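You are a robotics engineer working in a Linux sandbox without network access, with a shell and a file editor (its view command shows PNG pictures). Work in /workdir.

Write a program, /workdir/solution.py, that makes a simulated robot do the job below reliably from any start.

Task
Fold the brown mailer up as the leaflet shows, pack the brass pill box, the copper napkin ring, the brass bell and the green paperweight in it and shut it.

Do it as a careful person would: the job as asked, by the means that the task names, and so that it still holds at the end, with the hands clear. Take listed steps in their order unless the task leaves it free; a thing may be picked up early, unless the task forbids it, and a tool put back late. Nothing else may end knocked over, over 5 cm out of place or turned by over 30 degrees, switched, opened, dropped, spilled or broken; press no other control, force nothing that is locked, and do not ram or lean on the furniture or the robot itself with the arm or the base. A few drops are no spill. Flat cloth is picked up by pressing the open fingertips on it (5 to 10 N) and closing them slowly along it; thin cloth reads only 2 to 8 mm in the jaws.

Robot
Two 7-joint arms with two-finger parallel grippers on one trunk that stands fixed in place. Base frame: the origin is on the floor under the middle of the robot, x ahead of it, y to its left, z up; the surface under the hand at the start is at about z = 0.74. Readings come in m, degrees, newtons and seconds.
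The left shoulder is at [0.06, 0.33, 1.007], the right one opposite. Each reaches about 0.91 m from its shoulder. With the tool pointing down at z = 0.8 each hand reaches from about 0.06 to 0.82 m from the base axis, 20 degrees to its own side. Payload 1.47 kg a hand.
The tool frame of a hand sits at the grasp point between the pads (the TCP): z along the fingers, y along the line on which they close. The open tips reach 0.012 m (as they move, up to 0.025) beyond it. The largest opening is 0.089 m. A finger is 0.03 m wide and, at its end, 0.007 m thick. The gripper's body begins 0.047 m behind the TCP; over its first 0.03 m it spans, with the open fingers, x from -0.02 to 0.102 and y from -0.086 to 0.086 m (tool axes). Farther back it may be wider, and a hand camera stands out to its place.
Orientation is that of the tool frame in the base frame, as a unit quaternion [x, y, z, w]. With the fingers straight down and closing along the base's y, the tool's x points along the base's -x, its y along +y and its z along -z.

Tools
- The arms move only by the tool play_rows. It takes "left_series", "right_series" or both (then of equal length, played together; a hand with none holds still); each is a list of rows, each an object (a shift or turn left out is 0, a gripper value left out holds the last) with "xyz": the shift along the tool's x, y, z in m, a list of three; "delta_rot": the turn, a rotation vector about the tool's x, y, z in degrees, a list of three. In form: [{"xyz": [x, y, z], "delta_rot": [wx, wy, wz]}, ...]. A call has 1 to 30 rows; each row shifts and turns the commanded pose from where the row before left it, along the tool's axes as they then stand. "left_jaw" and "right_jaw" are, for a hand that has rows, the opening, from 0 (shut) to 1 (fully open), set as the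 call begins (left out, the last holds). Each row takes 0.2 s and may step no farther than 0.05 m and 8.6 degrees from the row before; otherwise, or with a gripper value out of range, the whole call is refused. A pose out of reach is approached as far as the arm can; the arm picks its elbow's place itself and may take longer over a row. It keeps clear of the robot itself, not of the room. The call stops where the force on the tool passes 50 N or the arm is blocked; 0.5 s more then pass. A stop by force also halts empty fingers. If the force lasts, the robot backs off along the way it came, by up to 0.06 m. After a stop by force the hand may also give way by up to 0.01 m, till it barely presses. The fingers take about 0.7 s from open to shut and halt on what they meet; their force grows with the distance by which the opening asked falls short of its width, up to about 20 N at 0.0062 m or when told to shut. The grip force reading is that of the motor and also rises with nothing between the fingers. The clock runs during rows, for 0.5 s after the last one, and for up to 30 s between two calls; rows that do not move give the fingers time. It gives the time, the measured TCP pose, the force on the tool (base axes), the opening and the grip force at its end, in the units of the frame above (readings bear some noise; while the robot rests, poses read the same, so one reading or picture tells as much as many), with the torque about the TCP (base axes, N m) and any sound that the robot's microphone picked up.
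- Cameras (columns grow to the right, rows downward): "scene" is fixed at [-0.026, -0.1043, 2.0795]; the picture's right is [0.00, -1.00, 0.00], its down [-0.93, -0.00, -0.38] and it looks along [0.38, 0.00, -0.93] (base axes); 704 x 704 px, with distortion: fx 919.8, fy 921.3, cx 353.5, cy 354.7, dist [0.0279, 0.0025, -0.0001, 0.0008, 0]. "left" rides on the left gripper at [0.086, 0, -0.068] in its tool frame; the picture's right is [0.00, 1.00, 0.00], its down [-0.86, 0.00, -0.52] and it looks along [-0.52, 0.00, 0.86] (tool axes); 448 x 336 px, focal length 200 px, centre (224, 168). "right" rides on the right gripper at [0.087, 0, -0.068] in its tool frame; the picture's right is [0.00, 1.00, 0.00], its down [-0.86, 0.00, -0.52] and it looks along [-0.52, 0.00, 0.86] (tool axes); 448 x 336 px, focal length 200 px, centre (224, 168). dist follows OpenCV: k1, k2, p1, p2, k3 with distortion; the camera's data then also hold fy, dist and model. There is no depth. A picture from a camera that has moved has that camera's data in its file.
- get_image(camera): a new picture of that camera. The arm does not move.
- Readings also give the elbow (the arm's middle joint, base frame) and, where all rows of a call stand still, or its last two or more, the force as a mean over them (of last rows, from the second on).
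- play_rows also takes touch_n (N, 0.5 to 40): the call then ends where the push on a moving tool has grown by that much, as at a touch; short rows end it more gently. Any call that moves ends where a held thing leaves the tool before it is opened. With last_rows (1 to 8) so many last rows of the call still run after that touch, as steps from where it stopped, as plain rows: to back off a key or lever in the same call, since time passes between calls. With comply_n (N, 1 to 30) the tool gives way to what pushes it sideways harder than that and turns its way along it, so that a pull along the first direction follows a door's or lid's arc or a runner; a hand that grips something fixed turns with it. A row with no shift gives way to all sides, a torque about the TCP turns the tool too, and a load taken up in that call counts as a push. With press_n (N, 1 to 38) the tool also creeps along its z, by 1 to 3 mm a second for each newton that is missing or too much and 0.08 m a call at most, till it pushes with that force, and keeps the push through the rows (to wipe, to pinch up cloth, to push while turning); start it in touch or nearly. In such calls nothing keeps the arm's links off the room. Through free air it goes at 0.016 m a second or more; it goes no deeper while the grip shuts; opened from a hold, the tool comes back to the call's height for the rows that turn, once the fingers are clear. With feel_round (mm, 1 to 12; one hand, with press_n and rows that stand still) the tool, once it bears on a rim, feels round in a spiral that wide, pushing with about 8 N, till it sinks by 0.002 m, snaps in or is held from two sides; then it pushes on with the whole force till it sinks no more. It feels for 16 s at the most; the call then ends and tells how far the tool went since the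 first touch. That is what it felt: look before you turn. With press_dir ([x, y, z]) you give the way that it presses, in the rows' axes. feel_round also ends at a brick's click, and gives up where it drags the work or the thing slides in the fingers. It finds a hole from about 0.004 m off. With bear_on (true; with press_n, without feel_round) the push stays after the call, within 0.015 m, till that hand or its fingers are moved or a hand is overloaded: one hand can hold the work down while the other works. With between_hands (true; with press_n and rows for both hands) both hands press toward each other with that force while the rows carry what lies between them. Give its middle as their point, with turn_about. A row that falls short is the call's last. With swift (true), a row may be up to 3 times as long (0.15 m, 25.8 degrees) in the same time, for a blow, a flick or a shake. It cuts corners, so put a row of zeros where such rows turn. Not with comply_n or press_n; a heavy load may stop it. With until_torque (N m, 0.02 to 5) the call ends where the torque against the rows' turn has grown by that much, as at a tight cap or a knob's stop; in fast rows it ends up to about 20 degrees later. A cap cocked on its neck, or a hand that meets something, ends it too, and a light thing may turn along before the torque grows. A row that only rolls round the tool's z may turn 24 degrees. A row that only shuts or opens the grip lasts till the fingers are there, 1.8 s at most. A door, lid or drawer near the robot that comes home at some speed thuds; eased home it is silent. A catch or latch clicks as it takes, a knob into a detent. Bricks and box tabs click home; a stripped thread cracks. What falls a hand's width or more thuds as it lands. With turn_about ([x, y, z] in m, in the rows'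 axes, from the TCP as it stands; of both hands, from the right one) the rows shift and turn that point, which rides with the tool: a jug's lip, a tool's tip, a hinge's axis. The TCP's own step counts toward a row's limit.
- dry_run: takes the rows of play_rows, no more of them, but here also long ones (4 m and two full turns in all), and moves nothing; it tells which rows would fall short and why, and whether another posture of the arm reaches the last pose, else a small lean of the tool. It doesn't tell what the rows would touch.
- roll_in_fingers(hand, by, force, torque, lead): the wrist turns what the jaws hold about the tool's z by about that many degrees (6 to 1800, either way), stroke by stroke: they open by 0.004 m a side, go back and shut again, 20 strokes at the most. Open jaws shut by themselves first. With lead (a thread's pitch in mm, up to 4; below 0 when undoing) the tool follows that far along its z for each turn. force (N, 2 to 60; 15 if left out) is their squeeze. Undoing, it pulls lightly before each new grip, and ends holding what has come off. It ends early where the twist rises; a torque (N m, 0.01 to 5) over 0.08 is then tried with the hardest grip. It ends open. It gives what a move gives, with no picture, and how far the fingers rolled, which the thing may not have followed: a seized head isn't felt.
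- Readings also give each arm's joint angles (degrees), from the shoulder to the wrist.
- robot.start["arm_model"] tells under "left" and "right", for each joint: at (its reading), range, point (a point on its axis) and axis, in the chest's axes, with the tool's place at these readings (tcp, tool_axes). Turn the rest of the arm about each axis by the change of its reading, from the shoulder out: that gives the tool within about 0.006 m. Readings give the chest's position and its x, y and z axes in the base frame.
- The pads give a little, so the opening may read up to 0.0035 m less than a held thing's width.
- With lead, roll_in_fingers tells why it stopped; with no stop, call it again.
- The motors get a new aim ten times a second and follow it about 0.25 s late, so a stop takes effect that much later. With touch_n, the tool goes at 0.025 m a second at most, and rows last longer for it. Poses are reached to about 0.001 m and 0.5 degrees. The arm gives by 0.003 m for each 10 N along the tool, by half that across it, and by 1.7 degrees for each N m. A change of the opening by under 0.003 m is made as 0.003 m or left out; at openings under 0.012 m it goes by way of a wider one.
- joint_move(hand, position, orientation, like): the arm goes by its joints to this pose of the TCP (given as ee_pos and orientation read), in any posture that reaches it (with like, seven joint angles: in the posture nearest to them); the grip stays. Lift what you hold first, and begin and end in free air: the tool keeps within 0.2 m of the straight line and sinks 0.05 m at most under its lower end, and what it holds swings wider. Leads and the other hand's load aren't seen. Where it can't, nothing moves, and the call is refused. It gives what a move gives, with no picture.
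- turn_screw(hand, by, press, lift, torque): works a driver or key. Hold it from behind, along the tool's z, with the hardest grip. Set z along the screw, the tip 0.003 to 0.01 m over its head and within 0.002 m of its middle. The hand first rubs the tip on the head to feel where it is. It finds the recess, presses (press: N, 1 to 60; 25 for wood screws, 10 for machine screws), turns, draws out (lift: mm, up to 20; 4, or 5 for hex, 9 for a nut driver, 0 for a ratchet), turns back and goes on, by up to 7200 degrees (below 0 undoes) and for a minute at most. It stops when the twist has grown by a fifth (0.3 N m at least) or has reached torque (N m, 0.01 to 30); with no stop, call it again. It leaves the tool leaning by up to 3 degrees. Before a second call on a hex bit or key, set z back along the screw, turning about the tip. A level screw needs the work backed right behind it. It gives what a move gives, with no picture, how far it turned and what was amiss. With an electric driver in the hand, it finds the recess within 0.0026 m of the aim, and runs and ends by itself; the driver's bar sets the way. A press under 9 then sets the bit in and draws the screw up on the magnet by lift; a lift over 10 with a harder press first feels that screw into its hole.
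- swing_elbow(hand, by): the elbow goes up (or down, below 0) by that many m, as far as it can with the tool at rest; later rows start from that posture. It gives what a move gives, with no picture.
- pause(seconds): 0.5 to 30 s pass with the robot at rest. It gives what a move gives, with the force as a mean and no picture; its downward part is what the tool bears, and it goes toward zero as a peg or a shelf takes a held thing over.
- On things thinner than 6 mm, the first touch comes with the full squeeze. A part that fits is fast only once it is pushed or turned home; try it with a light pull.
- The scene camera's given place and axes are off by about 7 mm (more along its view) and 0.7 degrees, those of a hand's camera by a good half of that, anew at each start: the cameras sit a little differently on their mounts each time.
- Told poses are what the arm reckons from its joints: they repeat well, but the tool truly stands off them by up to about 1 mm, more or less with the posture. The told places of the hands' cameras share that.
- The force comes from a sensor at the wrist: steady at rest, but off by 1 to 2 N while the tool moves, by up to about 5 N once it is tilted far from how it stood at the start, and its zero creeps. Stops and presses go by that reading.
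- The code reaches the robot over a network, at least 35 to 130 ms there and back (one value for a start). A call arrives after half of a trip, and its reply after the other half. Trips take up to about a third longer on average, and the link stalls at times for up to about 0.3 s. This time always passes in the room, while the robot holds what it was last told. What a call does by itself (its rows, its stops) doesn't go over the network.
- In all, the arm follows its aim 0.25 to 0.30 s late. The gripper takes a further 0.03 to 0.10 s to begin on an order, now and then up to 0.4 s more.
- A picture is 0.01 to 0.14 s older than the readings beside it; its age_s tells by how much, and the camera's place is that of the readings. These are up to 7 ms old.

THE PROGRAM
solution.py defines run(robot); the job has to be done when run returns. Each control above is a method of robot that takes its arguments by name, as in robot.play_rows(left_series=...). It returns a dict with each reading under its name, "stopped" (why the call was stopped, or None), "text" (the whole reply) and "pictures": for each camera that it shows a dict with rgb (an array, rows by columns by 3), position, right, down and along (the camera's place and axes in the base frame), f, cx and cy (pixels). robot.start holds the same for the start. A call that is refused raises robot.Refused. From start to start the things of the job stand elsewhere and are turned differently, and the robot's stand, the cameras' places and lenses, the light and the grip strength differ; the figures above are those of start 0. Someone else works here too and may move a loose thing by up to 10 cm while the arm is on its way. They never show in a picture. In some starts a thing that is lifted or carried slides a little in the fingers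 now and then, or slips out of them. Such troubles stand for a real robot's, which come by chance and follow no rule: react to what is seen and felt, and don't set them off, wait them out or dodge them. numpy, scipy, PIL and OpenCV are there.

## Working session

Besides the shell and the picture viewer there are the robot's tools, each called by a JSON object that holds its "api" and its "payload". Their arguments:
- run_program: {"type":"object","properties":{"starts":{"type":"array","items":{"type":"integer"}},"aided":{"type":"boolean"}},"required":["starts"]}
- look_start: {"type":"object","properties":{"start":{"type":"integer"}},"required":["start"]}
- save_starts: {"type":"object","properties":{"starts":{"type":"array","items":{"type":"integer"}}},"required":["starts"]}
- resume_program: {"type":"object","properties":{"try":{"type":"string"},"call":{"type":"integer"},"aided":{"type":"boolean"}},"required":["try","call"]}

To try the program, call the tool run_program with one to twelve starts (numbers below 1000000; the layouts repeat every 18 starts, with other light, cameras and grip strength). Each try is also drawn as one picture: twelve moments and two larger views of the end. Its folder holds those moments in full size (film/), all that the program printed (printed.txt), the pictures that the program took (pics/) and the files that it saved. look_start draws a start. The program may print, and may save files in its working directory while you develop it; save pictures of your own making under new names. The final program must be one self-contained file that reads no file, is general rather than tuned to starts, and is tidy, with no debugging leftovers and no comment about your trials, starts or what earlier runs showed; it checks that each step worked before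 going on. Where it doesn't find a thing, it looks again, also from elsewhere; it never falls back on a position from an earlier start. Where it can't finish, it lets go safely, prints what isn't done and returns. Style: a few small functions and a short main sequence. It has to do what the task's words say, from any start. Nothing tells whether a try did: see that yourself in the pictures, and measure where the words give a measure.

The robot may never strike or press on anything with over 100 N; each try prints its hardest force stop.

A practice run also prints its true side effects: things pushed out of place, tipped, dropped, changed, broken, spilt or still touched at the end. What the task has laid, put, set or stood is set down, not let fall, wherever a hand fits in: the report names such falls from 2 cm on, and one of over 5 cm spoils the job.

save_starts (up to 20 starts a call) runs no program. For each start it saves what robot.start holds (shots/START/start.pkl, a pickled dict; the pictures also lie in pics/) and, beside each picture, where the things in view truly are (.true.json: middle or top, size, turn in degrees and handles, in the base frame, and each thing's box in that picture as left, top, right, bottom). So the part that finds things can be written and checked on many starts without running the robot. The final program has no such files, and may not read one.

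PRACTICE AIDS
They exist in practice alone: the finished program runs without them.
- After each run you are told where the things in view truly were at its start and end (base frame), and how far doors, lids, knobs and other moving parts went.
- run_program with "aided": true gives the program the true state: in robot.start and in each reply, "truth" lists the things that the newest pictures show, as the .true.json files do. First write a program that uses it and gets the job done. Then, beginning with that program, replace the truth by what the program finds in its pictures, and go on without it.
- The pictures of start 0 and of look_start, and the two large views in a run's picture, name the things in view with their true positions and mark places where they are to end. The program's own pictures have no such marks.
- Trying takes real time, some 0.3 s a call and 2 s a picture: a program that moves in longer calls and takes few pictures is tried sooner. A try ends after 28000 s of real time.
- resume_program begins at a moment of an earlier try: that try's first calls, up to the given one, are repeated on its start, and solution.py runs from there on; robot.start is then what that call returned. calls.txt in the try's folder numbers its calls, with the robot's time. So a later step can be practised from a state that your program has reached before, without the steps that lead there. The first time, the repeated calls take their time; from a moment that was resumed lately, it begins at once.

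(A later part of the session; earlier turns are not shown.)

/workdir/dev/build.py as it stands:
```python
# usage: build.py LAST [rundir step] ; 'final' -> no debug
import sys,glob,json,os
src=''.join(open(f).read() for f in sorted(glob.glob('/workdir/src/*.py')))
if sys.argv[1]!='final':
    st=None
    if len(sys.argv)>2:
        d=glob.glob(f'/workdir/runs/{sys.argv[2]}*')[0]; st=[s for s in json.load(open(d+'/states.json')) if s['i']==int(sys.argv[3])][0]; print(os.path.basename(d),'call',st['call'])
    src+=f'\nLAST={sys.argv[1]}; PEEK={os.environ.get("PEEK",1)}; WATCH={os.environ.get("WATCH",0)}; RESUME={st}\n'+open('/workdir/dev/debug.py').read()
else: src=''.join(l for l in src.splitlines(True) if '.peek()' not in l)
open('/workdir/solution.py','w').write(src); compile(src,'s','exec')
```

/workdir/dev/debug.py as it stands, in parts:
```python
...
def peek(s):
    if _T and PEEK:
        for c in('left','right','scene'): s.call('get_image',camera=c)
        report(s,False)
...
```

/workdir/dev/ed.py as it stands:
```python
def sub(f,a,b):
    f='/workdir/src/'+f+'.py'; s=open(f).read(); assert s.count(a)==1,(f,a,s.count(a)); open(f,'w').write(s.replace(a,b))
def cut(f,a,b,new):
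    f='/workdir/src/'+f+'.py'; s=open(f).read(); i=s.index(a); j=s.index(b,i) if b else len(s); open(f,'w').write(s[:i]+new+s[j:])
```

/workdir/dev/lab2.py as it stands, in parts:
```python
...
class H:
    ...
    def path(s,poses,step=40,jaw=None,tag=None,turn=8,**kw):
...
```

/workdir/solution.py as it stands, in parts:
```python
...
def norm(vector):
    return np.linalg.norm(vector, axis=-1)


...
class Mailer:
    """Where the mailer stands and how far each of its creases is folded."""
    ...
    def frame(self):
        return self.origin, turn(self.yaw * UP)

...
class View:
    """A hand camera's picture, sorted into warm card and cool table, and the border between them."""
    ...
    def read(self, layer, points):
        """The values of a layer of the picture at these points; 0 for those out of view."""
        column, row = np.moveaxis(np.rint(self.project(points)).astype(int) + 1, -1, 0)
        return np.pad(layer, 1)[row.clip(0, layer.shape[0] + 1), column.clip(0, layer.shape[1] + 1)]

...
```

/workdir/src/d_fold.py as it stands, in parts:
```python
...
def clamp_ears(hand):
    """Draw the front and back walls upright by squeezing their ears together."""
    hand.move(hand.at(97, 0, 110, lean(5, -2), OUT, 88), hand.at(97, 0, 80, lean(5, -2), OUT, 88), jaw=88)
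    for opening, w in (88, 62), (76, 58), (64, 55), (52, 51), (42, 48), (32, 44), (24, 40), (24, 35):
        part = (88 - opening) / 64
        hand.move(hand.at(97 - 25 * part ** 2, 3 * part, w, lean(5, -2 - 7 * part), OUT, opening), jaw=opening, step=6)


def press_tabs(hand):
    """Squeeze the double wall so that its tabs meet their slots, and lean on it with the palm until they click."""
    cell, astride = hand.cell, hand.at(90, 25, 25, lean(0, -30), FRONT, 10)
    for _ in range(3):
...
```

```bash
cd /workdir; dev/LL | cut -c1-170 | tail -30; cat dev/mont.py
```

```text
  231 clamp_ears  L [83.6 3. 50.8] F[0.4 0.7 4.7] op43.3/0    
  232 clamp_ears  L [77.8 4.3 50.6] F[2. -1.3 11.8] op32.7/1    
  233 clamp_ears  L [71.4 5.2 45.3] F[-0.1 0.1 8.2] op23.9/0    
  234 clamp_ears  L [71.4 4.5 39.1] F[-0.2 0.2 6.2] op24.7/0    
  235 lock_side  R [232.8 -0.2 31.2] F[0.4 -0.3 -0.1] op40.3/0    
  PEEK [502.1 -15.7 740. ] -90.5 err [-2.2 -4. ] 0.5 tilt 0 fw=92 bw=43 lfe=109 lbe=76 row=39
  239 lock_side  R [204.2 0.3 42.5] F[0.4 -0.3 -0.1] op40.3/0    
  PEEK [502.1 -15.7 740. ] -90.5 err [-2.2 -4. ] 0.5 tilt 0 fw=92 bw=43 lfe=109 lbe=76 rfe=88 row=43
  243 lock_side  R [194.8 -0.3 57.4] F[0.6 -0.3 0. ] op40.3/0    
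  PEEK [502.1 -15.7 740. ] -90.5 err [-2.2 -4. ] 0.5 tilt 0 fw=92 bw=43 lfe=109 lbe=76 rfe=88 row=50
  247 lock_side  R [182.6 -0. 69.9] F[0.6 -0.5 -0.5] op40.3/0    
  PEEK [502.1 -15.7 740. ] -90.5 err [-2.2 -4. ] 0.5 tilt 0 fw=92 bw=43 lfe=109 lbe=76 rfe=88 row=58
  251 lock_side  R [167.6 -0.3 79.7] F[0.6 -0.1 -0.3] op40.3/0    
  PEEK [502.1 -15.7 740. ] -90.5 err [-2.2 -4. ] 0.5 tilt 0 fw=92 lfe=109 lbe=76 rfe=89 rbe=77 row=65 rwt=2 riw=2
  255 lock_side  R [152.1 -0.5 87.1] F[0.9 -0.3 -0.4] op39.9/0    
  PEEK [502.1 -15.7 740. ] -90.5 err [-2.2 -4. ] 0.5 tilt 0 fw=92 lfe=109 lbe=76 rfe=89 rbe=77 row=74 rwt=3 riw=2
  259 lock_side  R [135.3 0.2 91.3] F[1.1 -0.6 -0.4] op39.9/0    
  PEEK [502.1 -15.7 740. ] -90.5 err [-2.2 -4. ] 0.5 tilt 0 fw=92 bw=43 lfe=109 lbe=76 rfe=89 rbe=84 row=82 rwt=4 riw=3
  263 lock_side  R [117.6 -0.1 92.7] F[1.2 -0.4 -0.2] op39.9/0    
  PEEK [502.1 -15.7 740. ] -90.5 err [-2.2 -3. ] 0.5 tilt 0 fw=92 bw=43 lfe=109 lbe=76 rfe=90 rbe=91 row=90 rwt=5 riw=4
  267 lock_side  R [105.3 0.6 91.6] F[2.4 -0.2 -0.2] op39.9/0    
  PEEK [502.1 -15.7 740. ] -90.5 err [ 1.8 -2.9] 0.5 tilt 1 fw=92 bw=43 lfe=112 lbe=76 rfe=90 rbe=93 row=90 rwt=12 riw=10
  271 lock_side  R [90.1 -0.2 82.6] F[2.3 -0.7 2.6] op40.3/0    
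  PEEK [502.1 -15.7 740. ] -90.5 err [ 3.8 -2.9] 0.5 tilt 0 fw=92 bw=43 lfe=112 lbe=76 rfe=90 rbe=98 row=90 rwt=30 riw=14
  275 lock_side  R [80.8 0.3 69.6] F[0.3 -1.5 6.2] op40.7/1    
  PEEK [502.1 -15.7 740. ] -90.5 err [ 3.8 -2.9] 0.5 tilt 0 fw=92 bw=47 lfe=112 lbe=76 rfe=90 rbe=110 row=90 rwt=59 riw=14
  279 lock_side  R [77.1 1.3 60.9] F[-1.4 0.1 9. ] op43.3/2    
  PEEK [502.1 -15.7 740. ] -90.5 err [ 3.8 -2.9] 0.5 tilt 0 fw=92 bw=49 lfe=112 lbe=76 rfe=90 rbe=109 row=85 rwt=67 riw=12
  283 lock_side  R [77.8 1.4 43.2] F[-0.4 1.8 4.5] op42.6/1    
  PEEK [502.1 -15.7 740. ] -90.5 err [ 3.8 -2.9] 0.5 tilt 0 fw=92 bw=51 lfe=112 lbe=76 rfe=90 rbe=110 row=89 rwt=67 riw=8
import sys,glob
from PIL import Image,ImageDraw
# usage: mont.py out cols width files...
out,cols,w=sys.argv[1],int(sys.argv[2]),int(sys.argv[3]); fs=sys.argv[4:]
ims=[Image.open(f).convert('RGB') for f in fs]
h=max(int(w*i.height/i.width) for i in ims)
M=Image.new('RGB',(cols*w,h*((len(ims)+cols-1)//cols)))
for j,(i,f) in enumerate(zip(ims,fs)):
    i=i.resize((w,int(w*i.height/i.width)),Image.LANCZOS); ImageDraw.Draw(i).text((3,3),f.split('/')[-1],fill=(255,255,0)); M.paste(i,((j%cols)*w,(j//cols)*h))
M.save(out)
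```

```bash
cd /workdir; PYTHONPATH=dev python3 - <<'E'
from ed import *
sub('d_fold','''OUT, opening), jaw=opening, step=6)


def press''','''OUT, opening), jaw=opening, step=6)
        hand.cell.peek()
    raise SystemExit


def press''')
E
python3 dev/build.py 8 085_start8 8; cp /tmp/d_fold.bak src/d_fold.py; grep -h -A22 "^== 8" runs/08[15]*/log.txt | grep PEEK | cut -c30-140
```

```text
085_start8 call 224
0.5 err [ 0.3 -0.4] -0.5 tilt 0 fw=90 bw=83 lfe=111 lbe=109 llw=20 rfe=90 rbe=90 row=90 rwt=75 riw=54
9.7 err [-0.2 -0.1] 0.3 tilt 0 fw=91 bw=83 lfe=94 lbe=100 llw=22 rfe=90 rbe=90 row=90 rwt=71 riw=57
9.7 err [-0.2 -0.4] 0.3 tilt 0 fw=91 bw=83 lfe=104 lbe=106 llw=22 rfe=90 rbe=89 row=89 rwt=73 riw=56
9.9 err [ 0.1 -0.8] 0.1 tilt 0 fw=91 bw=83 lfe=103 lbe=105 llw=20 rfe=90 rbe=90 row=90 rwt=71 riw=58
0.2 err [142.2 -13.6] 5.8 tilt 0 fw=64 bw=47 l=8 lfe=80 lbe=80 rfe=79 rbe=76 row=40
0.5 err [ 0.8 -0.1] -0.5 tilt 0 fw=86 lfe=111 lbe=102 llw=21 rfe=89 rbe=89 row=88 rwt=73 riw=56
0.7 err [-0.   0.1] -0.7 tilt 0 fw=91 bw=83 lfe=104 lbe=105 llw=19 rfe=90 rbe=90 row=90 rwt=71 riw=56
0.0 err [-0.3 -0.7] 0.0 tilt 0 fw=84 lfe=107 lbe=104 llw=20 rfe=89 rbe=89 row=88 rwt=73 riw=59
0.5 err [146.9 -17.7] 8.5 tilt 0 fw=64 bw=42 l=10 lfe=81 rfe=80 rbe=77 row=37 rwt=3
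```

{"api": "resume_program", "payload": {"try": "085_start8", "call": 224, "aided": true}}

```text
start 8: the program ran to its end; ended at 369 s after 34 calls; force stops 0; side effects: order box left front ear is still touched; picture: runs/087_start8/film.png
truly, at the start (base frame, m): brown mailer middle [0.369, 0.006, 0.741], turned -97.0 degrees; brass pill box middle [0.313, 0.256, 0.751], turned -72.0 degrees; brown mailer inside top [0.373, 0.006, 0.743], turned -97.0 degrees; copper napkin ring middle [0.544, 0.254, 0.753], turned 61.0 degrees; brass bell middle [0.313, -0.269, 0.756], turned -142.0 degrees; green paperweight middle [0.522, -0.256, 0.749], turned 108.0 degrees; brown mailer left back ear middle [0.47, 0.11, 0.741], turned to 0.0 degrees (shut 90.0, open 0.0); brown mailer left inner wall middle [0.393, 0.191, 0.741], turned to 0.0 degrees (shut 90.0, open 0.0); brown mailer left wall top middle [0.389, 0.16, 0.741], turned to 0.0 degrees (shut 90.0, open 0.0); brown mailer left outer wall middle [0.385, 0.128, 0.741], turned to -0.0 degrees (shut 90.0, open 0.0); brown mailer left lid wing middle [0.557, 0.086, 0.741], turned to 0.0 degrees (shut 90.0, open 0.0); brown mailer left front ear middle [0.298, 0.132, 0.741], turned to -0.0 degrees (shut 90.0, open 0.0); brown mailer back wall middle [0.457, -0.005, 0.741], turned to -0.0 degrees (shut 90.0, open 0.0); brown mailer right inner wall middle [0.346, -0.179, 0.741], turned to 0.0 degrees (shut 90.0, open 0.0); brown mailer right back ear middle [0.441, -0.12, 0.741], turned to 0.0 degrees (shut 90.0, open 0.0); brown mailer right wall top middle [0.35, -0.148, 0.741], turned to 0.0 degrees (shut 90.0, open 0.0)
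truly, at the end (base frame, m): brown mailer middle [0.508, -0.026, 0.741], turned -90.0 degrees; brass pill box middle [0.369, 0.351, 0.751], turned -52.0 degrees; brown mailer inside top [0.512, -0.026, 0.743], turned -90.0 degrees; copper napkin ring middle [0.543, 0.35, 0.753], turned 72.0 degrees; brass bell middle [0.371, -0.353, 0.756], turned -159.0 degrees; green paperweight middle [0.524, -0.352, 0.749], turned 95.0 degrees; brown mailer left front ear middle [0.476, 0.059, 0.768], turned to 100.7 degrees (shut 90.0, open 0.0); brown mailer left back ear middle [0.573, 0.07, 0.779], turned to 75.7 degrees (shut 90.0, open 0.0); brown mailer left outer wall middle [0.509, 0.096, 0.742], turned to 0.1 degrees (shut 90.0, open 0.0); brown mailer right inner wall middle [0.507, -0.191, 0.802], turned to 1.3 degrees (shut 90.0, open 0.0); brown mailer left wall top middle [0.509, 0.128, 0.742], turned to 0.1 degrees (shut 90.0, open 0.0); brown mailer front wall middle [0.45, -0.026, 0.77], turned to 92.4 degrees (shut 90.0, open 0.0); brown mailer left inner wall middle [0.509, 0.16, 0.742], turned to 0.0 degrees (shut 90.0, open 0.0); brown mailer right wall top middle [0.507, -0.167, 0.78], turned to 1.3 degrees (shut 90.0, open 0.0); brown mailer back wall middle [0.589, -0.027, 0.76], turned to 40.1 degrees (shut 90.0, open 0.0); brown mailer left lid wing middle [0.644, 0.075, 0.829], turned to 20.9 degrees (shut 90.0, open 0.0)
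truly, parts that move: brown mailer left back ear turns from 90 (shut) to 0 (open) degrees: 0 at the start, 0 to 76.9 on the way, 75.7 at the end; brown mailer left inner wall turns from 90 (shut) to 0 (open) degrees: 0 at the start, 0 to 0 on the way, 0 at the end; brown mailer left wall top turns from 90 (shut) to 0 (open) degrees: 0 at the start, 0 to 0.1 on the way, 0.1 at the end; brown mailer left outer wall turns from 90 (shut) to 0 (open) degrees: -0 at the start, -0 to 0.1 on the way, 0.1 at the end; brown mailer left lid wing turns from 90 (shut) to 0 (open) degrees: 0 at the start, 0 to 20.9 on the way, 20.9 at the end; brown mailer left front ear turns from 90 (shut) to 0 (open) degrees: -0 at the start, -0 to 100.7 on the way, 100.7 at the end; brown mailer back wall turns from 90 (shut) to 0 (open) degrees: -0 at the start, -0 to 44 on the way, 40.1 at the end; brown mailer right inner wall turns from 90 (shut) to 0 (open) degrees: 0 at the start, 0 to 1.4 on the way, 1.3 at the end
```

```bash
cd /workdir; dev/LL | cut -c1-170 | tail -17; cat > dev/pics.py <<'E'
import pickle,numpy as np,sys,glob
from PIL import Image,ImageDraw
# pics.py run cam lo hi [cols] [scale]
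d=sorted(glob.glob('/workdir/runs/'+sys.argv[1]+'*'))[-1]
S=pickle.load(open(d+'/shots.pkl','rb')); ims=[]
for n,name,cam,pic,tr in S:
    if cam in sys.argv[2] and int(sys.argv[3])<=n<=int(sys.argv[4]):
        im=Image.fromarray(np.uint8(pic['rgb'])); ImageDraw.Draw(im).text((5,5),f'{n} {name} {cam}',fill=(255,255,0)); ims.append(im)
c=int(sys.argv[5]) if len(sys.argv)>5 else 4; w,h=max(i.width for i in ims),max(i.height for i in ims)
M=Image.new('RGB',(w*min(c,len(ims)),h*((len(ims)+c-1)//c)))
for i,im in enumerate(ims): M.paste(im,(i%c*w,i//c*h))
s=float(sys.argv[6]) if len(sys.argv)>6 else 1
M.resize((int(M.width*s),int(M.height*s))).save('/tmp/m.png')
E
python3 dev/pics.py 087 right 0 999
```

```text
  226 clamp_ears  L [97.5 -0.1 80.4] F[-0.2 0.2 0. ] op88.9/0    
  227 clamp_ears  L [97.6 1. 63.7] F[0.3 -0.4 4.1] op88.5/2    
  PEEK [502.1 -15.7 740. ] -90.5 err [-0.3  0.1] -0.5 tilt 0 fw=66 bw=40 lfe=80 lbe=76 llw=21
  231 clamp_ears  L [96.5 0.7 59.2] F[-0.1 0.1 2.7] op76.4/1    
  PEEK [502.1 -15.7 740. ] -90.5 err [-0.3  0.1] -0.5 tilt 0 fw=77 bw=40 lfe=82 lbe=76 llw=21
  235 clamp_ears  L [93.8 0.9 56. ] F[-0.4 0.5 2.4] op65.4/0    
  PEEK [502.1 -15.7 740. ] -90.5 err [-0.3  0.1] -0.5 tilt 0 fw=84 bw=40 lfe=86 lbe=76 llw=21
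  239 clamp_ears  L [90. 1.7 52.2] F[0.3 0.5 2.4] op52.8/0    
  PEEK [502.1 -15.7 740. ] -90.5 err [-0.3  0.1] -0.5 tilt 0 fw=88 bw=40 lfe=91 lbe=76 llw=21
  243 clamp_ears  L [84.6 2.7 50.5] F[0.4 0.8 4. ] op42.6/0    
  PEEK [502.1 -15.7 740. ] -90.5 err [-0.3  0.1] -0.5 tilt 0 fw=92 bw=40 lfe=100 lbe=76 llw=21
  247 clamp_ears  L [78.8 4.4 51. ] F[2.5 -0.7 12.2] op32.7/1    
  PEEK [502.1 -15.7 740. ] -90.5 err [-5.2 -3. ] -0.5 tilt 0 fw=92 bw=40 lfe=100 lbe=76 llw=21
  251 clamp_ears  L [73.3 5.9 50.9] F[4.4 -1.8 18.6] op23.6/0    
  PEEK [502.1 -15.7 740. ] -90.5 err [-10.2  -6. ] -0.5 tilt 0 fw=92 bw=40 lfe=101 lbe=76 llw=21
  255 clamp_ears  L [73.1 6.2 51. ] F[6.3 -4.4 26.7] op23.9/1    
  PEEK [502.1 -15.7 740. ] -90.5 err [-10.2  -6. ] -0.5 tilt 0 fw=92 bw=40 lfe=101 lbe=76 llw=21
```

View /tmp/m.png

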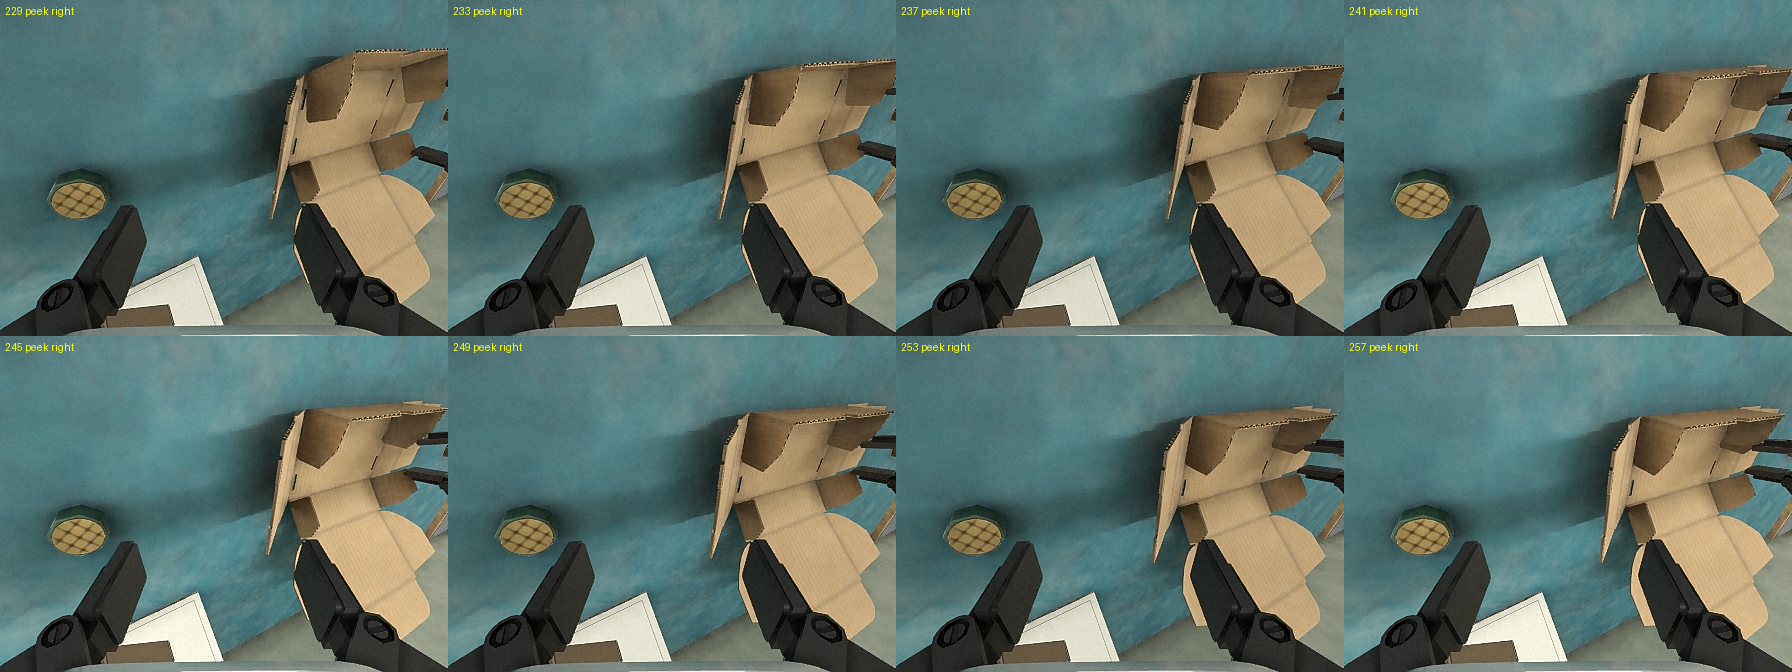

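```bash
cd /workdir; for s in 7 3; do dev/L 085_start$s 8 | sed '/^== 9/,$d' | grep -o "^ *[0-9]* [a-z_]*\|R \[[^]]*\] F\[[^]]*\] op[^ ]* J\[[^]]*\]" | tr '\n' ' ' | sed 's/  \([0-9]\{3\}\) /\n\1 /g' | grep " R " | cut -c1-110; echo; done; python3 -c "
import pickle; s=pickle.load(open('shots/4/start.pkl','rb')); print(s['arm_model']['right']['range'])"
```

```text
187 lock_side R [248.4 -0.5 111.5] F[0.1 -0.4 -0.1] op88.3/0 J[-11 130 35 50 155] 
197 lock_side R [81.6 -0. 67.4] F[1.1 -1. 3.2] op40.0/0 J[-65 118 46 53 175] 
198 lock_side R [76. 0.4 42.1] F[-0.2 0. 3.4] op40.7/1 J[-68 116 52 56 175] 
203 lock_side R [77.8 9.9 28.2] F[-1.2 -0.5 2. ] op36.4/0 J[-67 126 62 35 170] 
204 lock_side R [82.4 25. 25.3] F[-1.2 -0.4 2.5] op27.2/1 J[-58 131 79 13 159] 
205 lock_side R [86.9 25. 25.1] F[-1.3 -0.4 0.2] op18.3/1 J[-59 131 81 13 157] 
206 press_tabs R [89.3 24.8 24.9] F[-0. -1.1 1.1] op9.9/6 J[-59 131 82 13 155] 
207 press_tabs R [89.3 25.7 19.9] F[-0.6 -1.2 7.9] op9.9/6 J[-57 131 84 12 153] 
208 press_tabs R [89.3 25.7 17.9] F[-0.9 0.3 8. ] op9.9/6 J[-56 130 85 12 152] 
209 press_tabs R [89.3 25.6 15.8] F[0.8 -3.6 18.6] op9.9/6 J[-56 130 85 12 153] 
210 press_tabs R [89.2 25.3 14.4] F[-1.7 -2.7 27.1] op10.4/7 J[-56 130 84 12 154] 
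211 press_tabs R [89.6 24.8 12.5] F[-1.3 -2. 33. ] op10.4/7 J[-56 130 83 12 154] 
212 press_tabs R [89.6 25.1 14. ] F[0.1 -0.3 0.4] op23.7/0 J[-56 130 83 12 155] 
213 press_tabs R [89.6 25.2 14.1] F[0.2 -0.2 0.6] op23.7/0 J[-56 130 84 12 154] 
214 press_tabs R [90.1 25.1 13. ] F[-0.6 -4. 14.9] op23.7/0 J[-56 130 84 12 154] 
215 press_tabs R [90.2 25. 12.4] F[-0.9 -4.1 24.7] op23.7/0 J[-56 130 82 12 155] 
216 press_tabs R [90.3 24.8 12.2] F[-1.9 0.7 26.7] op23.7/0 J[-56 130 82 12 156] 
217 press_tabs R [90.4 24.7 11.8] F[-1. -2.8 30.1] op23.7/0 J[-56 130 81 13 156] 
218 lock_side R [150.3 -49.7 119.3] F[0.2 -0.1 0.1] op23.7/0 J[-95 129 47 65 168] 

225 lock_side R [248.2 0.3 111.7] F[-0.9 -0.1 0. ] op88.9/0 J[-12 130 35 50 155] 
235 lock_side R [81. 0.1 67.6] F[1.1 -1. 2.4] op39.5/0 J[-65 119 46 53 175] 
236 lock_side R [76.5 1.1 42.5] F[-0.3 -0.4 3.5] op40.3/1 J[-68 116 52 57 175] 
241 lock_side R [77.1 10.2 28.4] F[-0.5 -0. 1.4] op36.4/1 J[-67 126 62 36 170] 
242 lock_side R [81.1 25.1 25.4] F[-0.7 -0.6 1.1] op28.3/0 J[-59 131 80 14 159] 
243 lock_side R [86.5 25.4 24.7] F[-0.4 -0.6 -0.2] op17.7/1 J[-59 131 81 13 157] 
244 press_tabs R [89.5 24.8 25.1] F[-0.7 -2.2 -0.2] op9.6/18 J[-59 131 81 13 156] 
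245 press_tabs R [89.6 25.1 24.7] F[1.6 -8.5 17.9] op9.6/17 J[-58 131 82 12 155] 
246 press_tabs R [89.8 25.2 24.5] F[-0.2 -3. 14.6] op9.6/17 J[-58 131 83 12 155] 
247 press_tabs R [89.8 25.2 24.3] F[0.6 -2.2 19.1] op9.6/18 J[-58 131 84 11 154] 
248 press_tabs R [90. 24. 15.9] F[-0.7 -0.4 11.9] op9.6/8 J[-57 131 87 12 152] 
249 press_tabs R [89.9 23.5 14.1] F[-1.3 -2.9 24.4] op9.9/8 J[-57 130 86 12 153] 
250 press_tabs R [90. 23.3 12.7] F[-1. -4.5 34.8] op9.9/9 J[-56 130 85 12 154] 
251 press_tabs R [89.7 23.7 13.9] F[0.2 -0.3 -0.1] op23.9/0 J[-57 131 84 12 154] 
252 press_tabs R [89.9 26. 14.2] F[0.2 -0.4 0. ] op23.9/0 J[-57 130 84 12 155] 
253 press_tabs R [89. 25.4 12.4] F[-0.2 -3.9 12.5] op23.9/0 J[-57 130 84 13 155] 
254 press_tabs R [89.5 25. 11.6] F[-0.5 -1.9 22.7] op23.9/0 J[-57 130 83 13 156] 
255 press_tabs R [89.5 24.9 11.1] F[-0.7 -1.7 26. ] op23.9/0 J[-57 130 82 13 156] 
256 press_tabs R [90. 24.7 10.7] F[-1.1 -1.1 28.8] op23.9/0 J[-57 130 82 14 157] 
257 lock_side R [148.9 -49.8 119.5] F[-0.1 0.4 -0.2] op23.9/0 J[-95 130 46 64 170] 

[[-175.0, 175.0], [-116.0, 118.0], [-175.0, 175.0], [-3.0, 181.0], [-175.0, 175.0], [-95.0, 178.0], [-175.0, 175.0]]
```

```bash
cd /workdir; dev/L 085_start10 4 | grep -v let_go | tail -27 | sed 's/J\[[^]]*\]//g'| cut -c1-150
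```

```text
  119 raise_walls  L [103.1 188.4 25.3] F[-0.4 -1.2 0.3] op0.0/22    
  120 raise_walls  L [103.2 188.4 25.3] F[-0.4 -1.1 0.3] op0.0/22    
  TROUBLE the wing is not between the fingers
  PEEK [447.2   5.7 740. ] -91.4 err [-14.8   3.9] 3.6 tilt 0 llw=24
  SEE [442.5  -8.9 740. ] -94.3 err [-0.1 -0.5] 0.7 tilt 0 q1534/1709 llw=23/
  157 raise_walls jm L [177.3 191. 106.8] F[-0.2 -1.1 -0.2] op88.7/0    
  158 raise_walls  L [107.2 188.5 29.5] F[-0.1 -0.9 0.4] op43.9/0    
  159 raise_walls  L [103.1 187.6 24.6] F[0.1 -1.1 0.3] op0.0/22    
  160 raise_walls  L [103.1 187.7 24.4] F[-0.1 -1.2 0.3] op0.0/23    
  TROUBLE the wing is not between the fingers
  PEEK [442.5  -8.9 740. ] -94.3 err [-14.4   3.4] 3.7 tilt 0 llw=23
  SEE [437.3 -22.4 740. ] -97.3 err [-0.5 -0.7] 0.7 tilt 0 q1467/1699 fw=3/0 llw=22/23
  197 raise_walls jm L [176.5 190.8 107.3] F[0.2 -0.9 0.3] op88.7/0    
  198 raise_walls  L [106.7 188.4 29.3] F[-0.1 -0.9 0.1] op43.9/0    
  199 raise_walls  L [102.6 188.4 24.9] F[0.2 -0.9 0.2] op0.0/21    
  200 raise_walls  L [102.7 188.3 24.9] F[0.1 -0.9 0.2] op0.0/21    
  TROUBLE the wing is not between the fingers
  PEEK [437.3 -22.4 740. ] -97.3 err [-12.3   4.8] 3.7 tilt 0 llw=24
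  SEE [430.9 -33.4 740. ] -101.0 err [-0.5 -0.2] -0.0 tilt 0 q1445/1670 fw=3/0 llw=23/
  237 grab_front jm R [38.7 -66.9 142.4] F[-1. 0.1 -1.3] op88.7/0    
  238 grab_front  R [35.7 -61.4 35.7] F[-1.1 0.4 -1.2] op63.5/0    
  239 grab_front  R [34.9 -61. 31.6] F[-0.9 0.6 -1.5] op0.0/23    
  TROUBLE the front wall is not between the fingers
  PEEK [430.9 -33.4 740. ] -101.0 err [-0.5 -0.2] -0.0 tilt 0 
  SEE [430.6 -33.3 740. ] -101.1 err [-0.6 -0.5] -0.1 tilt 0 q1431/1655 fw=1/0 llw=23/
TROUBLE the front wall is not between the fingers
  PEEK [430.6 -33.3 740. ] -101.1 err [-0.6 -0.5] -0.1 tilt 0 
```

```bash
cd /workdir; python3 - <<'E'
import pickle,json,numpy as np,glob
from PIL import Image
ims=[]
for d in ['081_start1','081_start4','081_start9','081_start16','085_start3','085_start6']:
    S=pickle.load(open(f'runs/{d}/shots.pkl','rb')); st=json.load(open(f'runs/{d}/states.json'))
    c=st[16]['call']
    for n,name,cam,p,_ in S:
        if c-1<=n<=c: ims.append(np.array(Image.fromarray(np.uint8(p['rgb'])).crop((104,70,344,270)).resize((420,350),Image.LANCZOS)))
Image.fromarray(np.vstack([np.hstack(ims[i:i+4]) for i in (0,4,8)])).save('/tmp/m.png')
E
```

```text
(no output)
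```

View /tmp/m.png

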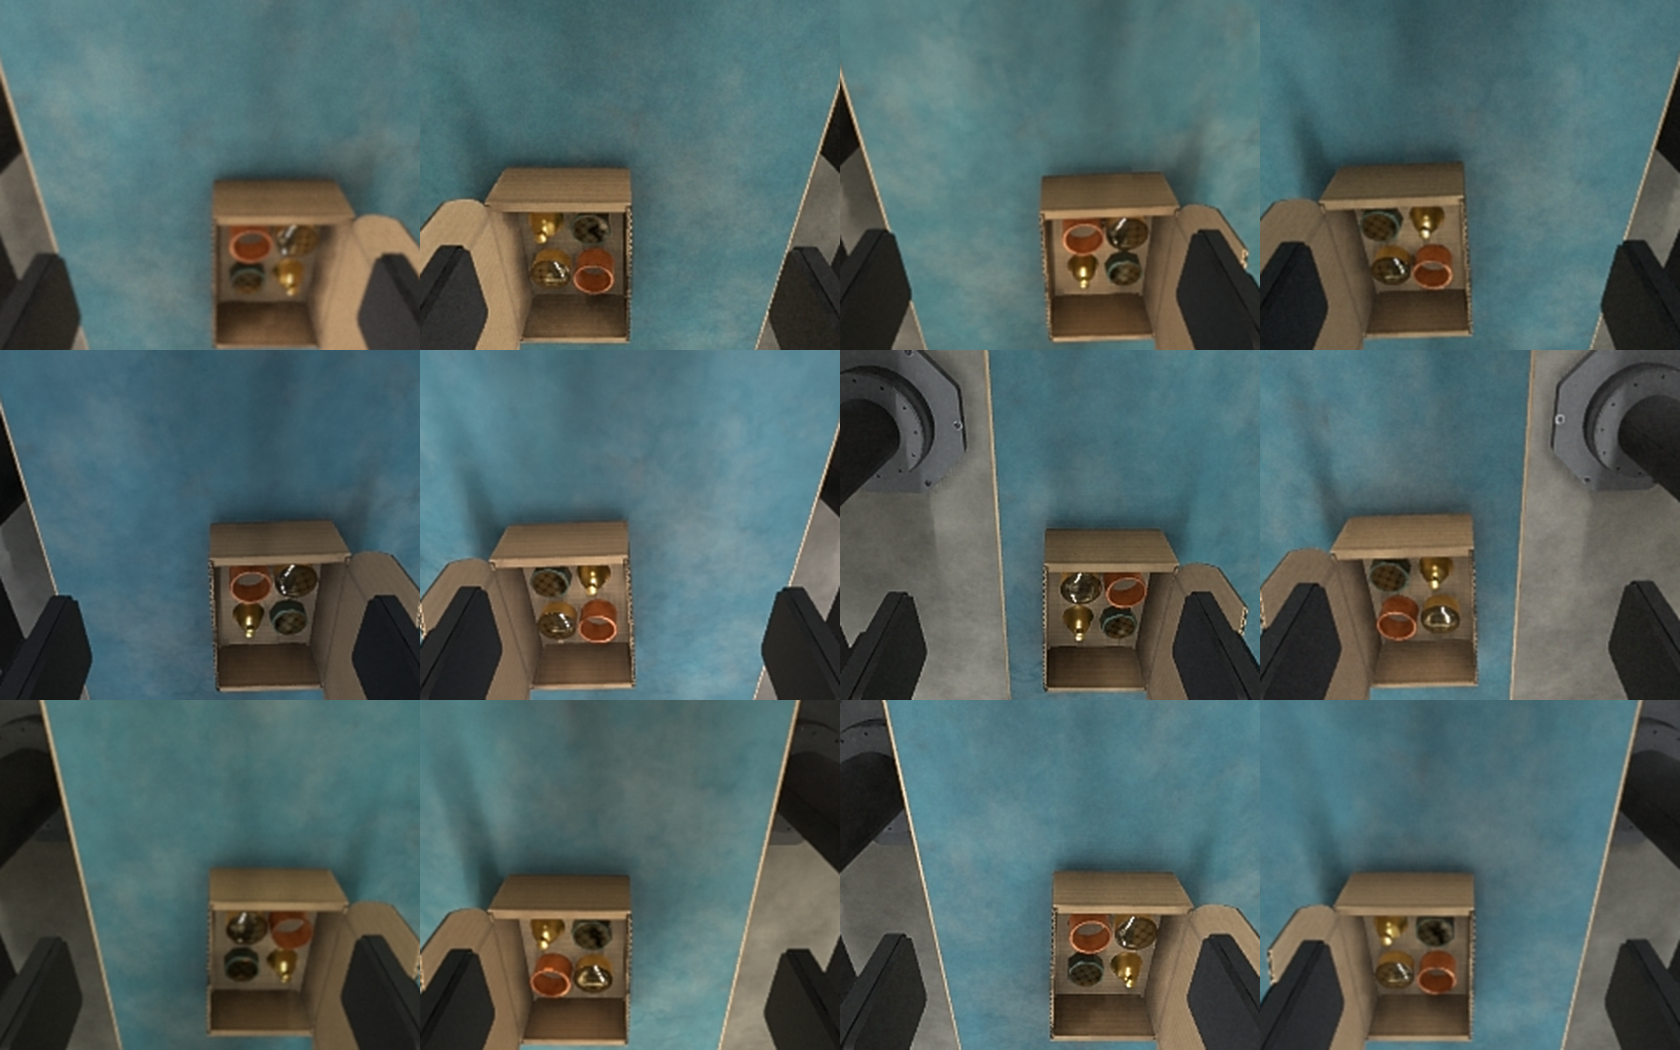

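```bash
cd /workdir; python3 dev/build.py final; cp solution.py /tmp/sol.py; cat > dev/odd.py <<'E'
import pickle,json,numpy as np,glob,sys,cv2
sys.path.insert(0,'/tmp'); from sol import *
from PIL import Image
class H: pass
rows=[]
for d in ['081_start1','081_start4','081_start9','081_start16','085_start3','085_start6']:
    S=pickle.load(open(f'runs/{d}/shots.pkl','rb')); st=json.load(open(f'runs/{d}/states.json'))
    row=[]; out=[]
    for k in range(12,17):
        c=st[k]['call']; m=Mailer(*st[k]['mailer']); o,R=m.frame()
        G=np.moveaxis(np.mgrid[-82:83:2,-56:57:2,12:13],0,-1)[:,:,0]; P=o+G@R.T; L=[]
        for n,name,cam,p,_ in S:
            if c-1<=n<=c:
                h=H(); h.mount=np.array(st[k]['mounts'][cam=='right']); v=View(h,p)
                rgb=cv2.GaussianBlur(np.float32(p['rgb']),(0,0),0.7); tint=rgb/(rgb.sum(2,keepdims=True)+1)
                near=np.array([v.read(tint[...,i],P) for i in range(3)])
                dev=norm(tint-np.median(near.reshape(3,-1),1))
                L.append(v.read(dev,P))
        a=np.maximum(*L); occ=ndimage.binary_closing(a>0.04,np.ones((3,3))); occ=ndimage.binary_fill_holes(occ)
        row+= [np.clip(a/0.08,0,1)*255, occ*255]; out.append(int(occ.sum()*4))
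    print(d,out); rows.append(np.hstack(row))
Image.fromarray(np.uint8(np.vstack(rows))).resize((570*2,498*2),0).save('/tmp/m.png')
E
python3 dev/odd.py
```

```text
081_start1 [540, 3260, 5012, 6384, 10540]
081_start4 [1016, 2836, 5084, 6740, 9992]
081_start9 [552, 3096, 4772, 6220, 9636]
081_start16 [600, 4232, 6104, 8396, 10020]
085_start3 [1216, 2772, 6356, 8080, 10912]
085_start6 [584, 2320, 4996, 8264, 9612]
```

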